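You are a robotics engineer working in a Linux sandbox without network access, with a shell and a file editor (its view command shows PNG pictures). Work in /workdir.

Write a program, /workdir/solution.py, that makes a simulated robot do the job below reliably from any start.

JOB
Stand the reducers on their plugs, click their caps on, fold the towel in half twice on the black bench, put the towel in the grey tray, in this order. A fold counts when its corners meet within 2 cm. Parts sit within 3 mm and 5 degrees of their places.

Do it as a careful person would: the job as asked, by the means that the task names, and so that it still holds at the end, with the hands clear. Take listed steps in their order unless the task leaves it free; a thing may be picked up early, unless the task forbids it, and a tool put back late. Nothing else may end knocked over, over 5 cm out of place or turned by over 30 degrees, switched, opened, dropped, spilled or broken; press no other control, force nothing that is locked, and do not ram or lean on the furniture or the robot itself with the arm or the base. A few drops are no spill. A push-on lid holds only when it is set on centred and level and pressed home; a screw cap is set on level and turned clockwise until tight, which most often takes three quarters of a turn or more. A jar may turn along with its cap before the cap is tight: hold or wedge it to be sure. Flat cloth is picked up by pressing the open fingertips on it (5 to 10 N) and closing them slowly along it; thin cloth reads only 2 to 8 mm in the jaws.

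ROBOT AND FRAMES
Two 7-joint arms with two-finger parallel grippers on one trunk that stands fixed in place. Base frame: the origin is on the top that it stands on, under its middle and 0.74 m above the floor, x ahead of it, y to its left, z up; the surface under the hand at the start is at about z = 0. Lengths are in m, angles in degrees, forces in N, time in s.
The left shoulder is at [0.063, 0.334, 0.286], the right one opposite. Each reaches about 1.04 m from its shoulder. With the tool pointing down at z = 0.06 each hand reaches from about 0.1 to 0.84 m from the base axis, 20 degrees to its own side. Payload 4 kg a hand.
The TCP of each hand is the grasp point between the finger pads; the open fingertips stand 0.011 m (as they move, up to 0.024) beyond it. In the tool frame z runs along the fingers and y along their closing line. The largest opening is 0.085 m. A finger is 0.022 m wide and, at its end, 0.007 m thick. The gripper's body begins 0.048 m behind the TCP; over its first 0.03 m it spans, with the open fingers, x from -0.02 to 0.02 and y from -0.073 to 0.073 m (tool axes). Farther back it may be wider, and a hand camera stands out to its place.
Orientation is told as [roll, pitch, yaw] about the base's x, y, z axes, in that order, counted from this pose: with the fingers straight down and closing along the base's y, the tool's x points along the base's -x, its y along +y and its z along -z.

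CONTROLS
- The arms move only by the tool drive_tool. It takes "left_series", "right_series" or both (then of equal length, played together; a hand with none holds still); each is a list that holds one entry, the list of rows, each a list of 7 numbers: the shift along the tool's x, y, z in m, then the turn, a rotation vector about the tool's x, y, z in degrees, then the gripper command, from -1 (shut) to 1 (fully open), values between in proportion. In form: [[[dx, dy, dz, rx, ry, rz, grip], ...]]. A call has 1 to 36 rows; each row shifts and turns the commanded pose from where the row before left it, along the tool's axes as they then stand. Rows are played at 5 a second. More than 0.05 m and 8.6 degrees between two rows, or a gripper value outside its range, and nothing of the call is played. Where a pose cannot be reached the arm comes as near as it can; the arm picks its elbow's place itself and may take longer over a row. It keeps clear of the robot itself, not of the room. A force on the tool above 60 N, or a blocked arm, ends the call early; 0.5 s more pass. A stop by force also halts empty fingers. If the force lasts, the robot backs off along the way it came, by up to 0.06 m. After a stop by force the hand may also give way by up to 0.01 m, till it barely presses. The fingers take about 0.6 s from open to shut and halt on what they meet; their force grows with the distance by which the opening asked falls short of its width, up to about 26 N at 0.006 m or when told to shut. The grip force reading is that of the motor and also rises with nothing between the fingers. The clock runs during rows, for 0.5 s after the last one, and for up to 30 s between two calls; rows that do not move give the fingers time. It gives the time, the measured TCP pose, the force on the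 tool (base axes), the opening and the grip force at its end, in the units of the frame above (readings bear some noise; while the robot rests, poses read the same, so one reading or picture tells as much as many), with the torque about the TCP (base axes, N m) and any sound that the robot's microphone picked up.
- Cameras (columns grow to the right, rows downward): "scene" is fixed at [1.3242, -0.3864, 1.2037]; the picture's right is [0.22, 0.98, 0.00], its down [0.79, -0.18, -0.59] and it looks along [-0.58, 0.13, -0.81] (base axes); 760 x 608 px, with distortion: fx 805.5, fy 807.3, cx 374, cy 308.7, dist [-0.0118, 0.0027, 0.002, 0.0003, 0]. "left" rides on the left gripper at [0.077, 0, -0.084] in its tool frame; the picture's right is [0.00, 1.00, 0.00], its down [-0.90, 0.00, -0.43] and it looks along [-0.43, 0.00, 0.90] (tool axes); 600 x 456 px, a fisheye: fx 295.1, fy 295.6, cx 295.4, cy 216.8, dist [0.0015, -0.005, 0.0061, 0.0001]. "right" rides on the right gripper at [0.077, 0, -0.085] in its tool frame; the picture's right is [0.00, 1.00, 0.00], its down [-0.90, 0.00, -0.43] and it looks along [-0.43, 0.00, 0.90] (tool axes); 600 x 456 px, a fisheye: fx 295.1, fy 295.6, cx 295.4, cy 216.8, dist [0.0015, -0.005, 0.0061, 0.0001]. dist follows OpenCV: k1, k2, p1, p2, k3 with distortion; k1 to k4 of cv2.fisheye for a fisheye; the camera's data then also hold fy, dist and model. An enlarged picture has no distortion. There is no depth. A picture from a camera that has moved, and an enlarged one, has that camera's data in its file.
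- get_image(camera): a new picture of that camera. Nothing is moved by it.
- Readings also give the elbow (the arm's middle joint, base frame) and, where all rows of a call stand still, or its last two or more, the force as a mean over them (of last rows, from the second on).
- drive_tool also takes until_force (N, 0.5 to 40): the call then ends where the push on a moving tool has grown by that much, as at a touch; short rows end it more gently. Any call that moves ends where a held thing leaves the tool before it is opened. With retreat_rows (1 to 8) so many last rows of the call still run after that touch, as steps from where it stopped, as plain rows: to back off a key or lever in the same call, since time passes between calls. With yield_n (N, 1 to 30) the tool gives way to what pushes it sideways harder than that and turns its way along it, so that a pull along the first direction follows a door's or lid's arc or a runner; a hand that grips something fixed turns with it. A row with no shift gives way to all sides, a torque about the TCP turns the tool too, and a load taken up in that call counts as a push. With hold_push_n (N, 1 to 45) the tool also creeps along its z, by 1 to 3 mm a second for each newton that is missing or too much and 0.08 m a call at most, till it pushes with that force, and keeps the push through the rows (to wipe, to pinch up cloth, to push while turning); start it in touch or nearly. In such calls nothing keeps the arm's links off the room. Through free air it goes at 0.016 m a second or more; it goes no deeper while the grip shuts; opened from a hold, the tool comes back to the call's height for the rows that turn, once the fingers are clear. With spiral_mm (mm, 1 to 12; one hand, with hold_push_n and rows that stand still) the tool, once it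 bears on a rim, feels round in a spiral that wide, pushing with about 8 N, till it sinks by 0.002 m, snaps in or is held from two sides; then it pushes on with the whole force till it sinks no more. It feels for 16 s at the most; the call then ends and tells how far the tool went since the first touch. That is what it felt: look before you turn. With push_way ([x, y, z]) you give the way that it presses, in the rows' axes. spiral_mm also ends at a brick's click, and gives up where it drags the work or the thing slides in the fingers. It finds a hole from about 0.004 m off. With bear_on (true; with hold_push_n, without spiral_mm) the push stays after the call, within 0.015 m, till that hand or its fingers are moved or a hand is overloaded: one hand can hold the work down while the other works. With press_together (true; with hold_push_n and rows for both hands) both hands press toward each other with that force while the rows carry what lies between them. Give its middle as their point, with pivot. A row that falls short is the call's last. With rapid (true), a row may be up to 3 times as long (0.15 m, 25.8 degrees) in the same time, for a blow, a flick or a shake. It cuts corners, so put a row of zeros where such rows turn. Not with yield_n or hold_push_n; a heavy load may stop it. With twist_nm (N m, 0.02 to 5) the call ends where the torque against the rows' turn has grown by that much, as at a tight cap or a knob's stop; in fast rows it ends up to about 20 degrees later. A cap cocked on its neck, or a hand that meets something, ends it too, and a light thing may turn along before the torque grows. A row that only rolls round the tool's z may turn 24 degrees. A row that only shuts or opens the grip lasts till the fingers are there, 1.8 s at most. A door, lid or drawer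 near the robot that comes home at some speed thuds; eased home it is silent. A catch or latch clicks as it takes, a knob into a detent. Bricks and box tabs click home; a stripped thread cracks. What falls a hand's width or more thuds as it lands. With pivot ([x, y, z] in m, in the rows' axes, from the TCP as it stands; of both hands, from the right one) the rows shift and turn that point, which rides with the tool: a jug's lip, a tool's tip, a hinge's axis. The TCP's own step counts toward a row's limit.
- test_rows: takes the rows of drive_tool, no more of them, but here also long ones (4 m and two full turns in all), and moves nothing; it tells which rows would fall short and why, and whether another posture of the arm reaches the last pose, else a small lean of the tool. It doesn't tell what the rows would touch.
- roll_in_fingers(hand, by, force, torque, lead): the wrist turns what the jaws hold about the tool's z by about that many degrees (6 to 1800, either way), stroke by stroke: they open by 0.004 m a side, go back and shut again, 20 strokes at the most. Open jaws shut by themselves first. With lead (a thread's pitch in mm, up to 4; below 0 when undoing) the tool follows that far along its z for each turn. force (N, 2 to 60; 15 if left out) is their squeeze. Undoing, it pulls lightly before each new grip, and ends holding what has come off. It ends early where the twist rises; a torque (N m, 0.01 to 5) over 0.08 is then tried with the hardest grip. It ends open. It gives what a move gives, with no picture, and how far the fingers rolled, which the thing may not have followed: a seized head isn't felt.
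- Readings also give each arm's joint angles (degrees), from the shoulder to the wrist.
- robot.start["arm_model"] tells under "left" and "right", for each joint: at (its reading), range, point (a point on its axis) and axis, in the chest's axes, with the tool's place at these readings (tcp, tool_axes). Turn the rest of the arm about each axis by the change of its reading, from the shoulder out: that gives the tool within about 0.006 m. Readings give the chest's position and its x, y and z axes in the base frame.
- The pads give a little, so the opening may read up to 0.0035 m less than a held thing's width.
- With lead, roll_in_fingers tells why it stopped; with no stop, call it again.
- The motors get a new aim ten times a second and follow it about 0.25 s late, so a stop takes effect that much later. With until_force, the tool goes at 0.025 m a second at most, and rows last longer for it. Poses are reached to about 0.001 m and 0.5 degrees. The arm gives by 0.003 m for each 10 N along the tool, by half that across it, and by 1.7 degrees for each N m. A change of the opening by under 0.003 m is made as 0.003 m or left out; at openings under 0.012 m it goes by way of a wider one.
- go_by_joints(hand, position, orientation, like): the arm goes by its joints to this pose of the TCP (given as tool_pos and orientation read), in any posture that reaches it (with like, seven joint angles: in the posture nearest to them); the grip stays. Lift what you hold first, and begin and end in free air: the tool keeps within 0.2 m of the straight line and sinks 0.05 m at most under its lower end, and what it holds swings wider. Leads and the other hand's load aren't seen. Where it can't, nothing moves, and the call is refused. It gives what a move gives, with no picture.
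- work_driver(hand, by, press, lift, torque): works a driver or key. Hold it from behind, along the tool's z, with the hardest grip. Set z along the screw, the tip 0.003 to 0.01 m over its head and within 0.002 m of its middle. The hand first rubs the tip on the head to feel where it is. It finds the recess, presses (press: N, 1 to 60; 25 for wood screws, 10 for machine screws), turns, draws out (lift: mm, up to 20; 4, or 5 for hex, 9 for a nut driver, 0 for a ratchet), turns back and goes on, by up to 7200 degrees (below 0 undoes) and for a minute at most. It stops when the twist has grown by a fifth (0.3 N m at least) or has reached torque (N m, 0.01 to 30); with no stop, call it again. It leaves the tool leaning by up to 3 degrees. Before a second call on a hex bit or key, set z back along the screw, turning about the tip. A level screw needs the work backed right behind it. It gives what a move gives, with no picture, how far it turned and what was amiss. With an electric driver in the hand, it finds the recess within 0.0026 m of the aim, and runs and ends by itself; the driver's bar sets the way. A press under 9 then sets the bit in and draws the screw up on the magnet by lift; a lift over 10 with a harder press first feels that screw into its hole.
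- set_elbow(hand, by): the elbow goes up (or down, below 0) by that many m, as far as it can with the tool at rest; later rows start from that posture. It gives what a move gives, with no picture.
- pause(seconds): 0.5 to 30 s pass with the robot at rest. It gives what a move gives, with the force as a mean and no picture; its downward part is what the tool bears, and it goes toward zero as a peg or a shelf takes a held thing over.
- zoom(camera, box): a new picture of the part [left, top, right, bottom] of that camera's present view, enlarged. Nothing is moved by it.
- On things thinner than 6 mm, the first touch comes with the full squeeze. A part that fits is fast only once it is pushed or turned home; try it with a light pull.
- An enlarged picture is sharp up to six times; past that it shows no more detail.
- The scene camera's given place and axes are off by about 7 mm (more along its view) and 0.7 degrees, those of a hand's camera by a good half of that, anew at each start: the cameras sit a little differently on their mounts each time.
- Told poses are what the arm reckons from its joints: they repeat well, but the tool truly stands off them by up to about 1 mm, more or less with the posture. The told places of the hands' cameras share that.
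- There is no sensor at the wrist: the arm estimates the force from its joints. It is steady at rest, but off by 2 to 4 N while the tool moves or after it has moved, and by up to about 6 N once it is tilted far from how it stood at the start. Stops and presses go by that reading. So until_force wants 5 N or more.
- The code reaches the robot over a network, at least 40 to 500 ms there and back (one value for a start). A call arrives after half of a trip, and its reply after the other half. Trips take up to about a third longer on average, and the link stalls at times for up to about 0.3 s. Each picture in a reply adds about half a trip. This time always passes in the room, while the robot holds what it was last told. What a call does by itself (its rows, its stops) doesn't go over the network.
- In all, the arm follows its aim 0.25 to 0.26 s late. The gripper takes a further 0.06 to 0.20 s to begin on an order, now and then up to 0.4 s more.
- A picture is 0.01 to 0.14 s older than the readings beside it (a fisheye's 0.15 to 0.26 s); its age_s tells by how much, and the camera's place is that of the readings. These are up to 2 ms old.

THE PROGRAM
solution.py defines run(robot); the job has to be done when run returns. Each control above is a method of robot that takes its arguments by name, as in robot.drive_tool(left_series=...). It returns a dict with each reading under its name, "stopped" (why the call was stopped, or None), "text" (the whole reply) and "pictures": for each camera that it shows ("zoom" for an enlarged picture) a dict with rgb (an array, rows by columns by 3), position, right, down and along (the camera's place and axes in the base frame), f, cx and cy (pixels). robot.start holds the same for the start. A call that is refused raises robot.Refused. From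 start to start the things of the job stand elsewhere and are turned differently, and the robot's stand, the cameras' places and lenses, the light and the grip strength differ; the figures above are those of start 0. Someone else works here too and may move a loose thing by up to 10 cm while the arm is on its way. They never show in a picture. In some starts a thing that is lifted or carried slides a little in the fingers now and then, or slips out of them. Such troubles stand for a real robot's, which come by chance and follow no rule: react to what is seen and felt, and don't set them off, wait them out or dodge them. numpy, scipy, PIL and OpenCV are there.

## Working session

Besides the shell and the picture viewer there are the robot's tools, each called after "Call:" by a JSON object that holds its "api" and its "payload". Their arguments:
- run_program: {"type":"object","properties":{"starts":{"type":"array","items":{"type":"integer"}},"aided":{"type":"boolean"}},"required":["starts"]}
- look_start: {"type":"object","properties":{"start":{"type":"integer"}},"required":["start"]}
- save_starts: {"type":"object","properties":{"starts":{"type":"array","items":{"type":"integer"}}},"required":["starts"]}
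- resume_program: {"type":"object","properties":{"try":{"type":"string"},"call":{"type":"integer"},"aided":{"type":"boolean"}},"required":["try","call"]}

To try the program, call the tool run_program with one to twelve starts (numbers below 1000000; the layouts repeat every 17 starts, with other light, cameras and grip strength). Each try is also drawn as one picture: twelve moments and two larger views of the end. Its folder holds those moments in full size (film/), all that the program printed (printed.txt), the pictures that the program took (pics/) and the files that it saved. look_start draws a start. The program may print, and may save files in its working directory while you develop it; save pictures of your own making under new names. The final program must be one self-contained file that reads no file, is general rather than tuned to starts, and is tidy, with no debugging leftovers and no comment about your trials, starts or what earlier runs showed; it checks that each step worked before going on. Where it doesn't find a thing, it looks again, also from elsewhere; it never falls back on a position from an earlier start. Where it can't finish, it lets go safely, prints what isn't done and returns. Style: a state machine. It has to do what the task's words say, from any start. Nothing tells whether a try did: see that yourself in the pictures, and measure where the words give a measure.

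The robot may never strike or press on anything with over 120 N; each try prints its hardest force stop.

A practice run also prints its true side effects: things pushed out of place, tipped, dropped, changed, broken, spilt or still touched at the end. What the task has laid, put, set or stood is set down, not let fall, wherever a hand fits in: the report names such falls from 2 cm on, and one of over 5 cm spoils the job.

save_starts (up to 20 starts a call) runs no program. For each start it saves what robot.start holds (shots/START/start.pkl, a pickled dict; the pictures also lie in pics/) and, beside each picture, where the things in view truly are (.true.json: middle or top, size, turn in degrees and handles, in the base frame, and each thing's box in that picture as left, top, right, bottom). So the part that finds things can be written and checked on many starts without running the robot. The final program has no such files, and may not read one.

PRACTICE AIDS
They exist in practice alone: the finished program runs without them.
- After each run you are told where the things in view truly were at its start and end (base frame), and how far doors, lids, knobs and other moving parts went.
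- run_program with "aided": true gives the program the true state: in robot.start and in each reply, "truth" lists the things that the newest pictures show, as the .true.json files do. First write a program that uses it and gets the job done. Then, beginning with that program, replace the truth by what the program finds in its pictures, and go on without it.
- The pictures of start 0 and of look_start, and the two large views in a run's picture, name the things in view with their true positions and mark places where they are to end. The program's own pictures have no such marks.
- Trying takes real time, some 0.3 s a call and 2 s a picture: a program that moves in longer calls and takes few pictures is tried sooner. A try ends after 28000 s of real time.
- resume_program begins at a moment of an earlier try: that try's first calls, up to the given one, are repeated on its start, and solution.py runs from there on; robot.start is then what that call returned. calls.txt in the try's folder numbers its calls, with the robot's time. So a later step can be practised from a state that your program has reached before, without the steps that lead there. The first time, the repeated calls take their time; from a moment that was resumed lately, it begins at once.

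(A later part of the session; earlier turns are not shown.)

```bash
cd /workdir; cat dev/src/40_fit.py
```

```text
# ---------------------------------------------------------------- reducers and caps

CARRY_HEIGHT = 0.074
FINGER_PLAY = 0.024
BARE, STOOD, COVERED, CLICKED = range(4)


class Fitter:
    """Finds the reducers and caps and fits them on the plate."""

    def __init__(self, body, room):
        self.body, self.room = body, room
        self.hand = "right"
        self.loose = []
        self.heap = []
        self.seats = [BARE] * len(SEATS)
        self.snapped = set()
        self.held = None
        self.fallen = None

    # ------------------------------------------------------------ what stands where

    def posts(self, but=None, seat=None):
        """The things on the bench as upright cylinders, without one loose part or one seat."""
        posts = []
        for part in self.loose:
            if part is not but:
                kind = part.kind
                posts += [(*part.place, kind.radius, part.level + 0.012),
                          (*part.place, max(kind.grip_width / 2, 0.8 * kind.radius), part.level + kind.height)]
        for index, (size, _) in enumerate(SEATS):
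            top = PLATE_TOP + (REDUCERS[size].height + 0.003 if self.seats[index] else PLUGS[size].height)
            if index != seat:
                posts.append((*seat_place(self.room.plate, index), CAPS[size].radius, top))
        if but is None or not but.level:
            rim = [*grid(np.linspace(-0.104, 0.104, 15), [-0.06, 0.06]).reshape(-1, 2),
                   *grid([-0.104, 0.104], np.linspace(-0.045, 0.045, 7)).reshape(-1, 2)]
            posts += [(*place, 0.011, PLATE_TOP) for place in on_bench(self.room.plate, rim)]
        return posts

    def update_room(self):
        self.room.posts = np.array(self.posts() + self.heap)

    def note_heap(self, view):
        """Keep the hand off the crumpled towel."""
        outline = Outline.find(view, 0.015)
        if outline is not None:
            places = Plan(outline.points.min(0), outline.points.max(0), 0.025).places.reshape(-1, 2)
            self.heap = [(*place, 0.014, min(0.01 + 1.3 * depth, 0.08)) for place, depth in zip(places, outline.covers(places)) if depth > 0.006]

    def note(self, view, middle, half=0.3):
        """Bring the list of loose parts up to date with a picture."""
        def plain(part):
            """Whether a part that stood here could not be missed in the picture."""
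            around = at_height(part.place + 0.03 * ring(8), 0.0)
            return (view.fisheye and not part.level and norm(part.place - view.place[:2]) < 0.8 * view.place[2]
                    and np.all(np.abs(part.place - middle[:2]) < half - 0.04) and view.shows(around).all() and view.shows(around + 0.045 * UP).all())

        seen = [part for part in find_parts(view, Plan.around(middle, half, 0.0015))
                if np.any(np.abs(in_frame(self.room.plate, part.place)) > PLATE_HALF + 0.008)
                and self.room.in_sight(view, part.place) and not self.behind_plate(view, part)]
        if view.camera == "scene":
            seen = [part for part in seen if all(norm(old.place - part.place) > 0.03 for old in self.loose)]
        self.loose = seen + [old for old in self.loose if not plain(old) and all(norm(old.place - part.place) > 0.03 for part in seen)]
        self.update_room()

    def behind_plate(self, view, part):
        """Whether what looks like this loose part is one that has been fitted on the plate."""
        pixel = view.project(at_height(part.place, part.kind.height))
        top = view.on_level(pixel, self.level_of(part.kind) + part.kind.height)
        return any(state and norm(seat_place(self.room.plate, seat) - top) < 0.018 for seat, state in enumerate(self.seats))

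    def forget(self, place):
        self.loose = [part for part in self.loose if norm(part.place - place) > 0.012]
        self.update_room()

    def level_of(self, kind):
        """The height at which the foot of such a part comes to rest on its seat."""
        return PLATE_TOP + (REDUCERS[kind.size].height - 0.009 if kind.colour else 0.0)

    def is_seated(self, view, kind, seat):
        goal = seat_place(self.room.plate, seat)
        place, match = measure_upright(view, kind, goal, self.level_of(kind), doubt=0.003)
        dbg('  seated?', kind.name, seat, (place - goal) * 1e3, match)
        return match > 0.5 and norm(place - goal) < 0.003

    def read_seats(self, view):
        """Correct the seats' states where the picture plainly tells otherwise."""
        for seat, (size, _) in enumerate(SEATS):
            if self.is_seated(view, CAPS[size], seat):
                self.seats[seat] = max(self.seats[seat], COVERED)
            elif self.is_seated(view, REDUCERS[size], seat):
                self.seats[seat] = STOOD
            elif self.is_seated(view, PLUGS[size], seat):
                self.seats[seat] = BARE
        self.loose = [part for part in self.loose if not part.level]
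        self.loose += [part for part in find_parts(view, Plan.around(self.room.plate, 0.14, 0.0015), PLATE_TOP)
                       if self.level_at(part.place) and self.off_seats(part.place, 0.025) and not self.behind_plate(view, part)]
        self.update_room()

    def level_at(self, place):
        return PLATE_TOP * np.all(np.abs(in_frame(self.room.plate, place)) < PLATE_HALF)

    def off_seats(self, place, by):
        return all(norm(seat_place(self.room.plate, seat) - place) > by for seat in range(len(SEATS)))

    def calibrate(self):
        """Measure the plate from several sides, which also tells how the hand's camera is mounted."""
        room, views, plates = self.room, [], []
        for height, turn in ((0.26, 0), (0.13, -85), (0.11, 0), (0.13, 85)):
            view = room.look(self.hand, room.plate[:2], height, turn)
            plate = find_plate(view)
            if plate is not None:
                room.plate = measure_plate(view, plate)[0]
                views.append(view)
                plates.append(room.plate)
        if len(views) < 3:
            raise Trouble("the plate isn't seen from enough sides")
        self.body.mounts[self.hand], room.plate, fit = calibrate_on_plate(views, plates)
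        dbg('calibration', len(views), fit, self.body.mounts[self.hand] * 1e3)
        if fit < 0.6:
            raise Trouble("the views of the plate don't agree")
        return views

    def spot_fallen(self, view, kind, middle):
        """Look closely at the gleams round this place that nothing known accounts for, until one is a reducer on its side."""
        room = self.room
        places = [place for place in gleams(view, Plan.around(middle, 0.25, 0.002))
                  if all(norm(part.place - place) > 0.035 for part in self.loose) and self.off_seats(place, 0.028)
                  and (room.clearance(place) > 0.01 or self.level_at(place))]
        guesses = [measure_lying([view], kind, place, self.level_at(place)) for place in places[:6]]
        dbg('  gleams', [(g.place, g.score) for g in guesses])
        for guess in sorted(guesses, key=lambda part: 0.3 * norm(part.place - middle[:2]) - part.score)[:3]:
            if guess.score > 0.22 and self.fallen is None:
                views = [room.look(self.hand, guess.place, 0.1, turn) for turn in (-70, 0, 70)]
                self.note(views[1], guess.place, 0.12)
                part = measure_lying(views, kind, guess.place, guess.level)
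                dbg('  lying?', part.place, part.toward, part.score)
                if part.score > 0.3 and all(norm(other.place - part.place) > 0.03 for other in self.loose):
                    self.fallen = part

    def search(self, kind):
        """Look along the bench until a part of this kind is seen, standing or on its side."""
        room, views = self.room, []
        for spot in ((0.0, 0.14), (-0.25, 0.12), (0.2, 0.12), (-0.45, 0.12), (-0.3, -0.05), (0.3, 0.0)):
            place = on_bench(room.plate, spot)
            views.append((room.look(self.hand, place, 0.2), place))
            self.note(*views[-1], 0.35)
            if self.count(kind):
                return
        self.note(self.body.view("scene"), room.plate, 0.7)
        self.read_seats(room.look(self.hand, room.plate[:2], 0.16))
        for view, place in views:
            if not (self.count(kind) or self.fallen or kind.colour):
                self.spot_fallen(view, kind, place)
        if not (self.count(kind) or self.fallen):
            raise Trouble(f"no {kind.name} is to be seen")

    def count(self, kind):
        return sum(part.kind == kind for part in self.loose)

    def missing(self, kind):
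        """Whether fewer parts of this kind are known than the plate has seats for."""
        fitted = [state > (STOOD if kind.colour else BARE) for state, (size, _) in zip(self.seats, SEATS) if size == kind.size]
        return self.count(kind) + sum(fitted) < len(fitted)

    # ------------------------------------------------------------ taking a part

    def grip_poses(self, kind, foot, lean):
        """Poses, one for each yaw, at which the fingers hold a part whose foot is here."""
        yaws = self.body.middle_yaw(self.hand, foot) + np.arange(-135.0, 136.0, 7.5)
        poses = np.c_[np.tile(foot, (len(yaws), 1)), yaws, np.full(len(yaws), lean), np.zeros(len(yaws))]
        tilt = np.radians(abs(lean))
        tips = foot[2] + kind.grip_height + (0.011 if kind.colour else 0.004) * np.sin(tilt)
        above_tips = (kind.height - kind.grip_height) * (0.5 if kind.colour else 0.8)
        poses[:, :3] = at_height(foot, tips + above_tips) - tool_axes(poses)[..., 2] * (tip_reach(kind.grip_width) - above_tips / np.cos(tilt))
        return poses

    def choose(self, part, seat, heap):
        """The strain and the poses at which to take the part and to fit it; they share their lean."""
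        kind, width = part.kind, part.kind.grip_width + FINGER_PLAY
        best = None
        for lean in (0, 6, -6, 12, -12, 18, -18, 24, -24, 30, -30, 36, -36, 42, 48):
            if best and best[0] < abs(lean) / 3:
                break
            takes = self.grip_poses(kind, at_height(part.place, part.level), lean)
            fits = self.grip_poses(kind, at_height(seat_place(self.room.plate, seat), self.level_of(kind)), lean)
            strain = (self.room.strain(self.hand, takes, width, self.posts(but=part) + heap, rise=0.09)[:, None]
                      + self.room.strain(self.hand, fits, width - 0.008, self.posts(but=part, seat=seat))
                      + np.abs(takes[:, None, 3] - fits[:, 3]) / 150 + abs(lean) / 3)
            take, fit = np.unravel_index(strain.argmin(), strain.shape)
            if best is None or strain.min() < best[0]:
                best = strain.min(), takes[take], fits[fit]
        return best

    def pick(self, kind, seat):
        """Take a loose part of this kind; returns the pose at which it is to be fitted."""
        body, hand = self.body, self.hand
        for heap in (self.heap, []):
            options = [(*self.choose(part, seat, heap), part) for part in self.loose if part.kind == kind]
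            strain, take, fit, part = min(options, key=lambda o: o[0] + 3 * norm(o[3].place - self.room.plate[:2]))
            if strain < 100:
                break
        else:
            self.forget(part.place)
            raise Trouble(f"there is no way to take a {kind.name}")
        over = take[2] + kind.height - kind.grip_height + 0.012
        self.room.travel(hand, raised(take, max(take[2] + 0.06, 0.09)), CARRY_HEIGHT + 0.025, kind.grip_width + FINGER_PLAY)
        place = part.place
        for close in (False, True):
            if close:
                body.settle(hand, raised(take, over))
            view = body.view(hand)
            found, match = measure_upright(view, kind, place, part.level, doubt=0.006)
            dbg('look', kind.name, found, (found - place) * 1e3, match, take, strain)
            if match < 0.55 or norm(found - place) > 0.012:
                self.forget(part.place)
                self.note(self.room.look(hand, place, 0.17), place)
                raise Trouble(f"the {kind.name} is no longer where it was")
            if not close:
                self.note(view, place, 0.15)
            take, place = shifted(take, found - place), found
        body.settle(hand, raised(take, over))
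        if body.lower(hand, take[2], 12.0, speed=0.025) and body.place(hand)[2] > take[2] + 0.003:
            body.lift(hand, 0.06)
            raise Trouble(f"the fingers met something beside the {kind.name}")
        body.settle(hand, take)
        body.grip({hand: kind.grip_width - 0.012}, rows=3, rest=2)
        self.forget(place)
        self.held = kind, (at_height(place, part.level) - body.place(hand)) @ body.axes(hand)
        if not self.holding():
            self.let_go()
            raise Trouble(f"the fingers missed the {kind.name}")
        return fit

    def holding(self):
        return self.held is not None and abs(self.body.width(self.hand) - self.held[0].grip_width + 0.001) < 0.005

    def foot(self):
        return self.body.place(self.hand) + self.body.axes(self.hand) @ self.held[1]

    def let_go(self, rise=0.045):
        kind, self.held = self.held[0], None
        self.body.grip({self.hand: kind.grip_width + FINGER_PLAY - 0.008}, rows=2)
        self.body.lift(self.hand, rise)

    # ------------------------------------------------------------ fitting it

    def with_foot_at(self, pose, place):
        pose = pose.copy()
        pose[:3] = place - tool_axes(pose) @ self.held[1]
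        return pose

    def carry(self, pose, place, height):
        """Take the held part over this place, with its foot at this height, and no higher on the way than it has to be."""
        body, room, hand = self.body, self.room, self.hand
        count = 2 + int(norm(place - self.foot()[:2]) / 0.035)
        feet = np.linspace(self.foot()[:2], place, count)
        tops = np.where(norm(feet[:, None] - room.posts[:, :2]) < room.posts[:, 2] + 0.055, room.posts[:, 3], 0.0).max(1)
        tops = np.maximum(tops, np.where(room.clearance(feet) < 0.045, TRAY_RIM, 0.005))
        heights = np.max(tops + 0.016 - norm(feet[:, None] - feet), 1)
        goal = self.with_foot_at(pose, at_height(place, height))
        path = [self.with_foot_at(*step) for step in zip(np.linspace(body.pose(hand), pose, count), at_height(feet, heights))]
        gap, slack = room.gaps(hand, np.array(path), body.width(hand))
        dbg('  carry', heights * 1e3, gap.min(), slack.min())
        if gap.min() > 0.006 and slack.min() > 0.0:
            body.move({hand: path + [goal]}, speed=0.2, rest=2)
            if not self.holding():
                raise Trouble(f"the {self.held[0].name} has slipped out")
        if not body.is_at(hand, goal):
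            room.travel(hand, goal, self.with_foot_at(pose, at_height(place, CARRY_HEIGHT))[2], speed=0.2)

    def aim(self, pose, place, height):
        """See how the part sits in the fingers, and bring it upright and exactly over the place."""
        body, hand, kind = self.body, self.hand, self.held[0]
        foot, swing, match = measure_held(body.view(hand), kind, self.foot())
        dbg('held', (foot - self.foot()) * 1e3, swing, match, body.width(hand) * 1e3)
        if not self.holding():
            raise Trouble(f"the {kind.name} has slipped out")
        pose = pose.copy()
        if match > (0.42 if kind.colour else 0.5):
            self.held = kind, (foot - body.place(hand)) @ body.axes(hand)
            if abs(swing) > 3.0:
                pose[4] = body.pose(hand)[4] - swing
        body.settle(hand, self.with_foot_at(pose, at_height(place, height)))

    def set_down(self, level):
        """Lower the held part until it bears; returns how far above this level it has stopped."""
        body, hand = self.body, self.hand
        body.lower(hand, body.place(hand)[2] - self.foot()[2] + level + 0.003, 12.0, speed=0.02)
        body.push_down(hand, 7.0, 3)
        dbg('down', (self.foot()[2] - level) * 1e3, body.force(hand))
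        return self.foot()[2] - level

    def fit(self, seat, pose):
        """Set the held part on its seat, let it go and see that it is there."""
        body, hand, kind = self.body, self.hand, self.held[0]
        place, level = seat_place(self.room.plate, seat), self.level_of(kind)
        body.sounds = ""
        self.snapped.discard(seat)
        self.carry(pose, place, level + 0.03)
        for _ in range(2):
            self.aim(pose, place, level + 0.016)
            if self.set_down(level) > 0.005:
                body.push_down(hand, 9.0, 4, spiral_mm=4.0)
                dbg('spiral', (self.foot()[2] - level) * 1e3, body.reading['stopped'])
            if self.holding() and self.foot()[2] - level < 0.005:
                break
            body.lift(hand, 0.022)
        else:
            raise Trouble(f"the {kind.name} doesn't go on its seat")
        self.let_go()
        if not self.is_seated(body.view(hand), kind, seat) and not self.is_seated(self.room.look(hand, place, 0.14), kind, seat):
            raise Trouble(f"the {kind.name} isn't on its seat")
        self.seats[seat] = COVERED if kind.colour else STOOD
        if "snap" in body.sounds:
            self.snapped.add(seat)
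        self.update_room()

    def click(self, seat):
        """Press the middle of a cap with the shut fingertips until it snaps."""
        body, hand, kind = self.body, self.hand, CAPS[SEATS[seat][0]]
        top = at_height(seat_place(self.room.plate, seat), self.level_of(kind) + kind.height)
        poses = np.c_[np.zeros((57, 3)), grid(body.middle_yaw(hand, top) + np.arange(-135.0, 136.0, 15.0), [0.0, 8.0, -8.0], [0.0]).reshape(-1, 3)]
        poses[:, :3] = top + 0.008 * UP - tool_axes(poses)[..., 2] * tip_reach(0.0)
        strain = self.room.strain(hand, poses, 0.0, self.posts(seat=seat)) + np.abs(poses[:, 4]) + np.abs(poses[:, 3] - body.pose(hand)[3]) / 30
        pose = poses[strain.argmin()]
        self.room.travel(hand, pose, pose[2] + 0.012, 0.0, speed=0.12)
        body.sounds = ""
        for force in (32.0, 42.0):
            body.push_down(hand, 8.0, 3)
            z = body.place(hand)[2]
            body.push_down(hand, force, 5)
            dbg('press', force, (z - pose[2] + 0.008) * 1e3, (body.place(hand) - pose[:3] + 0.008 * UP) * 1e3, body.force(hand), body.sounds)
            body.move({hand: shifted(pose, [0, 0, 0.012])}, speed=0.1)
            if "snap" in body.sounds or seat in self.snapped:
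                self.seats[seat] = CLICKED
                return
        raise Trouble(f"the {kind.name} doesn't click")

    # ------------------------------------------------------------ setting things right

    def free_pose(self, poses):
        """The strain, and which of these poses and which free place near by suit best to set the held part down."""
        room, kind, here = self.room, self.held[0], poses[0, :2]
        places = on_bench(room.plate, grid(np.arange(-0.4, 0.3, 0.025), np.arange(-0.05, 0.2, 0.025)).reshape(-1, 2))
        places = places[np.all(norm(places[:, None] - room.posts[:, :2]) - room.posts[:, 2] > 0.055, 1) & (room.clearance(places) > 0.05)]
        best = np.inf, 0, None
        for place in places[np.argsort(norm(places - here))[:24]]:
            low = np.array([self.with_foot_at(pose, at_height(place, 0.0)) for pose in poses])
            strain = room.strain(self.hand, low, kind.grip_width + FINGER_PLAY) + 10 * norm(place - here) + np.abs(poses[:, 3] - poses[0, 3]) / 90
            best = min(best, (strain.min(), strain.argmin(), place), key=lambda option: option[0])
        return best

    def put_aside(self):
        """Set the held part on a free place of the bench."""
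        kind, pose = self.held[0], self.body.pose(self.hand)
        place = self.free_pose(pose[None])[2]
        self.carry(pose, place, 0.02)
        self.set_down(0.0)
        self.let_go()
        self.loose.append(Part(kind, place))
        self.update_room()

    def stand_up(self):
        """Take the fallen reducer by its narrow flange with the hand leaning over it, turn it up and let it settle on its foot."""
        body, room, hand, part = self.body, self.room, self.hand, self.fallen
        kind, width, self.fallen = part.kind, part.kind.grip_width + FINGER_PLAY, None
        foot, axes = lying_frame(part)
        flange, best = foot + axes[:, 2] * (kind.height - 0.002), None
        for sense, lean in itertools.product((1, -1), (54, 46, 38, 30, 20)):
            middle = body.middle_yaw(hand, flange)
            take = advanced([*flange, middle + wrap(part.toward + 90 - 90 * sense - middle), sense * lean, 0.0], 0.008)
            take[2] = max(take[2], part.level + 0.004 + 0.011 * np.sin(np.radians(lean)))
            take = advanced(take, -tip_reach(kind.grip_width))
            strain = room.strain(hand, take, width) + abs(lean - 46) / 8
            self.held = kind, (foot - take[:3]) @ tool_axes(take)
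            for tilt in (12, 24) if best is None or strain < best[0] else ():
                stands = take + np.outer([0, -30, 30, -60, 60, -90, 90, -130, 130, -180, 180], [0, 0, 0, 1, 0, 0])
                stands[:, 4] -= sense * (np.degrees(np.arccos(axes[2, 2])) - tilt)
                cost, index, place = self.free_pose(stands)
                cost += strain + tilt / 6 + (abs(stands[0, 4]) / 35) ** 2
                if best is None or cost < best[0]:
                    best = cost, take, stands[index], place, self.held
        cost, take, stand, place, self.held = best
        dbg('  stand up', cost, take, stand, place)
        if cost > 100:
            raise Trouble(f"there is no way to take the fallen {kind.name}")
        room.travel(hand, shifted(take, [0, 0, 0.06]), 0.12, width)
        body.lower(hand, take[2], 12.0, speed=0.025)
        body.grip({hand: kind.grip_width - 0.012}, rows=3, rest=2)
        dbg('  gripped', body.width(hand) * 1e3, body.pose(hand) - take)
        if self.holding():
            room.travel(hand, self.with_foot_at(stand, at_height(place, 0.03)), 0.13, speed=0.12)
            self.set_down(0.0)
        self.held = None
        body.grip({hand: width}, rows=3, rest=3)
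        body.lift(hand, 0.06)
```

```bash
cd /workdir; cat dev/src/80_job.py dev/src/21_lying.py dev/x24.py dev/t_up.py dev/fake.py
```

```text
# ---------------------------------------------------------------- the state machine

MOST_TROUBLES = {"survey": 5, "fitting": 14, "towel": 20}
MOST_LAYS = 30
TOLERANCES = (0.007, 0.011, 0.013)
MISHAPS = (Trouble, ValueError, IndexError, TypeError, cv2.error)


class Job:
    """Each state is a method that returns the name of the next one."""

    def __init__(self, robot):
        self.robot = robot
        self.body = Body(robot)
        self.room = Room(self.body)
        self.fitter = Fitter(self.body, self.room)
        self.folder = None
        self.first_views = {camera: self.body.view(camera, robot.start["pictures"][camera]) for camera in ("scene", "left")}
        self.stage = "survey"
        self.troubles = dict.fromkeys(MOST_TROUBLES, 0)
        self.seat = self.kind = self.fit_pose = self.holder = None
        self.lays = self.edge_lays = 0
        self.smoothed = False

    def run(self, state="locate"):
        while state != "done":
            dbg('== %s %.0f (%.0f)' % (state, self.body.reading['time'], dbg_clock()))
            state = 'give_up' if dbg_enough(self, state) else state
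            try:
                state = getattr(self, state)()
            except (*MISHAPS, self.robot.Refused) as trouble:
                dbg_trouble(self, state, trouble)
                state = self.after_trouble(state, trouble)

    def after_trouble(self, state, trouble):
        """The state in which to go on when this one has not worked."""
        print(f"{state}: {trouble}")
        self.troubles[self.stage] += 1
        if self.troubles[self.stage] > MOST_TROUBLES[self.stage]:
            return "give_up"
        if self.stage == "fitting":
            return "choose" if state in ("fetch", "inspect") else "regain"
        return "look_again" if self.stage == "survey" else "put_down"

    # ------------------------------------------------------------ finding things

    def locate(self):
        """Find the plate and the leaflet roughly, so that the arms can move."""
        scene = self.first_views["scene"]
        self.room.plate, self.room.leaflet = find_plate(scene), find_leaflet(scene)[0]
        if self.room.plate is None or self.room.leaflet is None:
            raise Trouble("the plate or the leaflet isn't seen")
        return "survey"

    def look_again(self):
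        """Take the arms out of the scene camera's view; failing that, look for the plate with a hand."""
        body, room = self.body, self.room
        for hand in HANDS:
            room.park(hand)
        self.first_views["scene"] = body.view("scene")
        if self.troubles["survey"] % 2:
            return "locate"
        for turn in (-10.0, -45.0, 25.0):
            view = room.look("right", body.shoulder["right"][:2] + 0.5 * heading(turn), 0.36)
            room.plate, room.leaflet = find_plate(view), find_leaflet(view)[0]
            if room.plate is not None and room.leaflet is not None:
                return "survey"
        return "locate"

    def survey(self):
        """Measure the plate, the cameras' mounts and the bench's edge, and note the loose parts and the tray."""
        body, room, fitter, again = self.body, self.room, self.fitter, self.troubles["survey"]
        for hand in HANDS:
            body.elbow_up(hand)
        room.park("left")
        views = fitter.calibrate()
        leaflet, match = find_leaflet(views[0])
        if match > 3:
            room.leaflet = leaflet
        view = room.look("right", on_bench(room.plate, [-0.32 + 0.04 * again, 0.22]), 0.26, 15 * again)
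        brink, match = find_brink(view, room.plate)
        dbg('brink', brink, match)
        if match < 0.5:
            raise Trouble("the bench's edge isn't seen")
        room.brink = brink
        fitter.note(view, view.place, 0.3)
        fitter.note(views[0], room.plate, 0.45)
        patch = on_bench(room.plate, [-0.32, 0.1])
        view = room.look("right", patch, 0.28)
        fitter.note_heap(view)
        fitter.note(view, patch, 0.45)
        for camera, view in self.first_views.items():
            mount = calibrate_on_parts(view, find_parts(view, Plan(*BENCH_PART, 0.0015)), fitter.loose)
            dbg(camera, mount * 1e3 if mount is not None else None)
            if mount is not None:
                body.mounts[camera] = mount
        scene = self.first_views["scene"].mount(body.mounts["scene"])
        fitter.note(scene, room.plate, 0.6)
        room.tray = find_tray(scene)[0]
        dbg(len(fitter.loose), [(p.kind.name, p.place) for p in fitter.loose])
        self.stage = "fitting"
        return "choose"

    # ------------------------------------------------------------ reducers and caps

    def choose(self):
        """All reducers come first; then each cap is set on and clicked."""
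        seats = self.fitter.seats
        if self.fitter.fallen:
            return "stand_up"
        self.seat = next((seat for state in (BARE, COVERED, STOOD) for seat in range(len(SEATS)) if seats[seat] == state), None)
        if self.seat is None:
            return "inspect"
        self.kind = (CAPS if seats[self.seat] else REDUCERS)[SEATS[self.seat][0]]
        return "click" if seats[self.seat] == COVERED else "fetch" if self.fitter.count(self.kind) else "search"

    def search(self):
        self.fitter.search(self.kind)
        return "choose"

    def fetch(self):
        self.fit_pose = self.fitter.pick(self.kind, self.seat)
        return "fit"

    def fit(self):
        self.fitter.fit(self.seat, self.fit_pose)
        return "choose"

    def click(self):
        self.fitter.click(self.seat)
        return "choose"

    def stand_up(self):
        self.fitter.stand_up()
        return "regain"

    def regain(self):
        """Free the hand, and see what has become of the part that it last worked on."""
        fitter, room = self.fitter, self.room
        if fitter.holding():
            fitter.put_aside()
        fitter.held = None
        place = self.body.place("right")[:2]
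        view = room.look("right", place, 0.2)
        fitter.note(view, place)
        fitter.read_seats(room.look("right", room.plate[:2], 0.16))
        for kind in REDUCERS.values():
            if fitter.missing(kind):
                fitter.spot_fallen(view, kind, place)
        return "choose"

    def inspect(self):
        self.fitter.read_seats(self.room.look("right", self.room.plate[:2], 0.16))
        if min(self.fitter.seats) < CLICKED:
            raise Trouble("a part is no longer on its seat")
        self.fitter.heap, self.fitter.loose = [], []
        self.fitter.update_room()
        self.measure_tray()
        dbg('STATE', repr(dict(brink=self.room.brink.tolist(), plate=self.room.plate.tolist(), leaflet=self.room.leaflet.tolist(), tray=self.room.tray.tolist(), mounts={k: v.round(5).tolist() for k, v in self.body.mounts.items()})))
        self.folder = Folder(self.body, self.room)
        self.stage = "towel"
        return "study"

    # ------------------------------------------------------------ the towel

    def measure_tray(self):
        room = self.room
        room.park("left")
        for height, turn in ((0.24, 0.0), (0.3, 45.0), (0.38, -45.0)):
            tray, match = find_tray(room.look("right", room.tray[:2], height, turn))
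            dbg('tray', tray, match)
            if match > 0.4:
                room.tray = tray
                return
            room.tray = find_tray(self.body.view("scene"))[0]
        raise Trouble("the tray isn't seen")

    def study(self):
        """See how the towel lies; that tells what has to be done with it next."""
        folder = self.folder
        folder.survey()
        misfit, blunt = folder.misfit()
        if folder.folds == 2:
            dbg_corner(folder, 'two')
        if folder.folds:
            if misfit > TOLERANCES[folder.folds]:
                return "unfold"
            return "smooth" if not self.smoothed else "fold" if folder.folds == 1 else "finish" if folder.in_tray() else "stow"
        patience = 0.001 * max(self.edge_lays - 1, 0)
        if misfit < TOLERANCES[0] + patience and self.smoothed and blunt.max() < 0.011 + patience:
            return "fold"
        if misfit < 2 * TOLERANCES[0] + patience and blunt.max() < 0.04 and not self.smoothed:
            return "smooth"
        self.lays += 1
        if self.lays > MOST_LAYS:
            return "give_up"
        return "lay_by_edge" if self.edge_lays < 2 or folder.outline.area > 0.6 * SHAPES[0].prod() else "take_heap"

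    def lay_by_edge(self):
        turn = self.edge_lays % 4
        plan = self.folder.take_edge(flip=turn == 2, shun=(1.0, 1.0, 0.0, 5.0)[turn])
        return self.spread(*plan) if plan else "take_heap"

    def take_heap(self):
        self.holder = self.folder.take_any_tip()
        return "lay_by_diagonal"

    def unfold(self):
        """The corners of a fold don't meet, so the towel has to be spread anew."""
        self.lays += 1
        self.folder.folds = 0
        self.holder = self.folder.take_top_corner()
        return "lay_by_diagonal"

    def lay_by_diagonal(self):
        folder = self.folder
        self.edge_lays, self.smoothed = 0, False
        folder.draw_out(self.holder, 0.09)
        folder.take_far_end(self.holder)
        folder.lay_by_diagonal()
        folder.cloth.release([self.holder])
        self.holder = fellow(self.holder)
        return "lay_by_neighbour"

    def lay_by_neighbour(self):
        folder = self.folder
        folder.look_while_holding(self.holder)
        if folder.outline.area > 0.8 * SHAPES[0].prod():
            return "put_down"
        plan = folder.take_neighbour(self.holder)
        self.lays += not plan
        return self.spread(*plan) if plan else "lay_by_diagonal" if self.lays <= MOST_LAYS else "put_down"

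    def spread(self, drape, sense):
        self.smoothed = False
        self.folder.lay(drape, sense)
        self.folder.cloth.release(HANDS)
        self.edge_lays += 1
        return "study"

    def smooth(self):
        self.folder.smooth()
        self.smoothed = True
        return "study"

    def fold(self):
        self.folder.fold()
        self.smoothed = False
        return "study"

    def stow(self):
        self.measure_tray()
        self.folder.stow()
        self.smoothed = False
        return "study"

    def put_down(self):
        self.folder.put_down()
        return "study"

    # ------------------------------------------------------------ ending

    def finish(self):
        for hand in HANDS:
            self.room.park(hand)
        print("Done: reducers stood, caps clicked on, towel folded twice and in the tray.")
        return "done"

    def give_up(self):
        """Set down what is held, take the hands away and tell what isn't done."""
        fitter, folder = self.fitter, self.folder
        steps = [folder.put_down] if folder else [fitter.put_aside] if fitter.holding() else []
        for step in steps + [partial(self.room.park, hand) for hand in HANDS]:
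            try:
                step()
            except (*MISHAPS, self.robot.Refused) as trouble:
                print(f"give_up: {trouble}")
        left = {"reducers to stand": fitter.seats.count(BARE), "caps to click on": len(SEATS) - fitter.seats.count(CLICKED),
                "folds to make": 2 - (folder.folds if folder else 0), "towel to put in the tray": 1}
        print("Not done: " + ", ".join(f"{count} {what}" for what, count in left.items() if count) + ".")
        return "done"


def run(robot):
    Job(robot).run()


def lying_frame(part):
    """The foot and the axes of a reducer that lies on its side."""
    kind = part.kind
    dip = np.arctan2(kind.radius - kind.grip_width / 2, kind.height - 0.003)
    axes = Rotation.from_euler("yz", [np.pi / 2 + dip, np.radians(part.toward)]).as_matrix()
    middle = at_height(part.place, part.level + (kind.radius + kind.grip_width / 2) / 2 * np.cos(dip))
    return middle - axes[:, 2] * kind.height / 2, axes


def lying_strokes(view, part):
    """Pixels and normals along the flanges' rims and the flanks of a lying reducer."""
    kind, (foot, axes) = part.kind, lying_frame(part)
    arc = heading(np.arange(75.0, 286.0, 15.0))
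    rims = ((kind.radius, 0.0), (kind.radius, 0.003), (kind.grip_width / 2, kind.height - 0.003), (kind.grip_width / 2, kind.height))
    lines = [foot + at_height(radius * arc, height) @ axes.T for radius, height in rims]
    shares = np.linspace(0.15, 0.85, len(arc))
    radii = np.interp(shares, [0.35, 0.72], [kind.radius, kind.grip_width / 2]) - 0.0056
    flank = unit(np.cross(axes[:, 2], view.place - foot))
    lines += [foot + np.outer(shares * kind.height, axes[:, 2]) + sign * np.outer(radii, flank) for sign in (-1, 1)]
    pixels = view.project(np.array(lines))
    return pixels.reshape(-1, 2), across(unit(np.gradient(pixels, axis=1))).reshape(-1, 2)


def measure_lying(views, kind, place, level):
    """The reducer on its side that best explains these pictures near this place."""
    fields = []
    for view in views:
        image = cv2.GaussianBlur(view.colours["bright"], (0, 0), 0.6)
        slopes = np.stack([cv2.Sobel(image, cv2.CV_32F, dx, dy, scale=0.125) for dx, dy in ((1, 0), (0, 1))], -1)
        fields.append(np.moveaxis(heading(2 * bearing(slopes)), -1, 0) * view.clear * norm(slopes) / (norm(slopes) + 0.02))
    best = Part(kind, place, -1.0, level, 0.0)
    for reach, step, turns in ((0.021, 0.0014, np.arange(0.0, 360.0, 8.0)), (0.003, 0.0006, np.arange(-8.0, 8.1, 2.0))):
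        middle, places = best.place, best.place + grid(*[np.arange(-reach, reach + 1e-6, step)] * 2).reshape(-1, 2)
        for toward in best.toward + turns:
            scores = 0.0
            for view, field_pair in zip(views, fields):
                pixels, normals = lying_strokes(view, Part(kind, middle, 0.0, level, toward))
                shifts = view.project(at_height(places, level + 0.02)) - view.project(at_height(middle, level + 0.02))
                for image, weights in zip(field_pair, heading(2 * bearing(normals)).T):
                    scores += view.read(image, pixels + shifts[:, None]) @ weights / (len(pixels) * len(views))
            if scores.max() > best.score:
                best = Part(kind, places[scores.argmax()], float(scores.max()), level, toward)
    return best


def gleams(view, plan):
    """Places at which the picture has a small grey spot that is much brighter than what is round it, the brightest first."""
    coloured = np.max([view.colours[name] for name in ("green", "red", "yellow")], 0) > 0.13
    bright, usable = plan.lay(view, 0.03, view.colours["bright"], cv2.erode(np.uint8((view.clear > 0) & ~coloured), np.ones((5, 5), np.uint8)))
    size = 2 * int(0.018 / plan.step) + 1
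    gleam = cv2.morphologyEx(bright, cv2.MORPH_TOPHAT, np.ones((size, size), np.uint8)) * usable
    return [place for _, place in plan.peaks(cv2.GaussianBlur(gleam, (0, 0), 0.006 / plan.step), 0.15, 0.02)]
def tip_over(job, kind, turn):
    f, body, room = job.fitter, job.body, job.room
    part = min((p for p in f.loose if p.kind == kind), key=lambda p: norm(p.place - body.shoulder['right'][:2] - [0.42, 0]))
    takes = f.grip_poses(kind, at_height(part.place, 0.0), -30)
    take = takes[room.strain('right', takes, kind.grip_width + FINGER_PLAY, f.posts(but=part)).argmin()]
    room.travel('right', shifted(take, [0, 0, 0.06]), 0.12, kind.grip_width + FINGER_PLAY)
    body.lower('right', take[2], 12.0); body.grip({'right': kind.grip_width - 0.012}, rows=3, rest=2)
    f.forget(part.place); f.held = kind, (at_height(part.place, 0.0) - body.place('right')) @ body.axes('right')
    stands = take + np.outer(turn + np.array([0, -30, 30, -60, 60]), [0, 0, 0, 1, 0, 0]); stands[:, 4] = 48
    cost, k, place = f.free_pose(stands)
    room.travel('right', f.with_foot_at(stands[k], at_height(place, 0.035)), 0.13, speed=0.12)
    body.grip({'right': 0.085}, rest=3); f.held = None; body.lift('right', 0.08)
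    job.robot.pause(seconds=2)
    dbg('TIPPED', [(t['name'], t) for t in job.robot.get_image(camera='scene')['truth'] if 'reducer' in t['name'] and norm(np.array(t['centre'][:2]) - place) < 0.06])
def run(robot):
    job = Job(robot); job.locate(); job.survey(); todo = [('large', 0), ('small', 0), ('large', 70), ('small', -70)]
    choose = job.choose
    def patched():
        if job.fitter.fallen: return 'stand_up'
        dbg('COUNT', [job.fitter.count(k) for k in REDUCERS.values()])
        if todo and not any(job.fitter.missing(k) for k in REDUCERS.values()):
            size, turn = todo.pop(0); tip_over(job, REDUCERS[size], turn); return 'regain'
        return choose() if min(job.fitter.seats) == BARE and job.body.reading['time'] < 480 else 'done'
    job.choose = patched
    job.run('choose')
exec(open('/workdir/dev/fake.py').read())
for n in (102,104):
    job,rob=fake_job(n); f=job.fitter; job.room.park('left')
    K={k.name:k for k in REDUCERS.values()}; K.update({'red dust cap':CAPS['large'],'yellow dust cap':CAPS['small']})
    parts=[Part(K[t['name']],np.array(t['centre'][:2])) for t in truth(n%17) if t['name'] in K]
    for k,toward in enumerate(range(0,360,60)):
        p=parts[k]; f.loose=[q for q in parts if q is not p]; f.update_room()
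        f.fallen=Part(p.kind,p.place,1,0.0,toward); rob.floor=p.kind.grip_width; t=time.time()
        try: f.stand_up()
        except Trouble as e: print(e)
        print('   ',p.kind.name,toward,'%.1fs'%(time.time()-t))
    f.loose=parts[1:]; f.update_room(); p=parts[0]; rob.floor=p.kind.grip_width
    s,take,fit=f.choose(p,0,[]); job.room.travel('right',take,0.1); f.held=p.kind,(at_height(p.place,0.0)-job.body.place('right'))@job.body.axes('right')
    f.carry(fit,seat_place(job.room.plate,0),0.042); f.put_aside()
exec(open('/workdir/dev/lib.py').read())
import copy
def dbg(*a):
    with np.printoptions(precision=3,suppress=True): print(*a)
def dbg_cloth(*a): pass
def dbg_outline(*a): pass
def dbg_corner(*a): pass
class Kin:
    class Refused(Exception): pass
    def __init__(s,st):
        s.start=st; s.r={k:copy.copy(v) for k,v in st.items()}; s.r['stopped']=None; s.r['text']=''; s.floor=0.0; s.body=None
    def drive_tool(s,left_series=None,right_series=None,**k):
        r=s.r=dict(s.r)
        for h,ser in (('left',left_series),('right',right_series)):
            if not ser: continue
            assert 1<=len(ser[0])<=36
            A=Rotation.from_euler('xyz',r[h+'_orientation'],degrees=True).as_matrix()@TOOL_DOWN; p=np.array(r[h+'_tool_pos'],float); j=list(r[h+'_joint angles'])
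            y0=tool_angles(A)[0]; m0=s.body.middle_yaw(h,p)
            for row in ser[0]:
                assert norm(np.array(row[:3]))<=0.05 and norm(np.array(row[3:6]))<=8.6,row
                p=p+A@row[:3]; A=A@Rotation.from_rotvec(row[3:6],degrees=True).as_matrix()
                y=tool_angles(A)[0]; m=s.body.middle_yaw(h,p); j[6]-=s.body.wrist_sense[h]*(wrap(y-y0)-wrap(m-m0)); y0,m0=y,m
            r[h+'_tool_pos']=list(p); r[h+'_orientation']=list(Rotation.from_matrix(A@TOOL_DOWN).as_euler('xyz',degrees=True)); r[h+'_joint angles']=j
            r[h+'_width']=max((row[6]+1)/2*OPEN,s.floor); r[h+'_force']=[0,0,k.get('hold_push_n',0)]
        r['time']+=0.5+0.2*len((left_series or right_series)[0]); return r
    def test_rows(s,**k):
        assert all(len(v[0])<=36 for v in k.values()); return {'text':'every row is in reach'}
    def set_elbow(s,**k): return s.r
    def get_image(s,camera): return s.start
def fake_job(n,run='082'):
    rob=Kin(start(n%17)); job=Job(rob); rob.body=job.body
    S=eval([l for l in open(f'/workdir/runs/{run}_start{n}/dbg.txt') if l.startswith('STATE')][0][6:])
    for k in ('brink','plate','leaflet','tray'): setattr(job.room,k,np.array(S[k]))
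    return job,rob
def fake_outline(corners):
    pts=np.concatenate([np.linspace(a,b,int(norm(b-a)/0.002),endpoint=False) for a,b in zip(corners,np.roll(corners,-1,0))])
    return Outline(None,pts,np.zeros(len(pts),bool))
```

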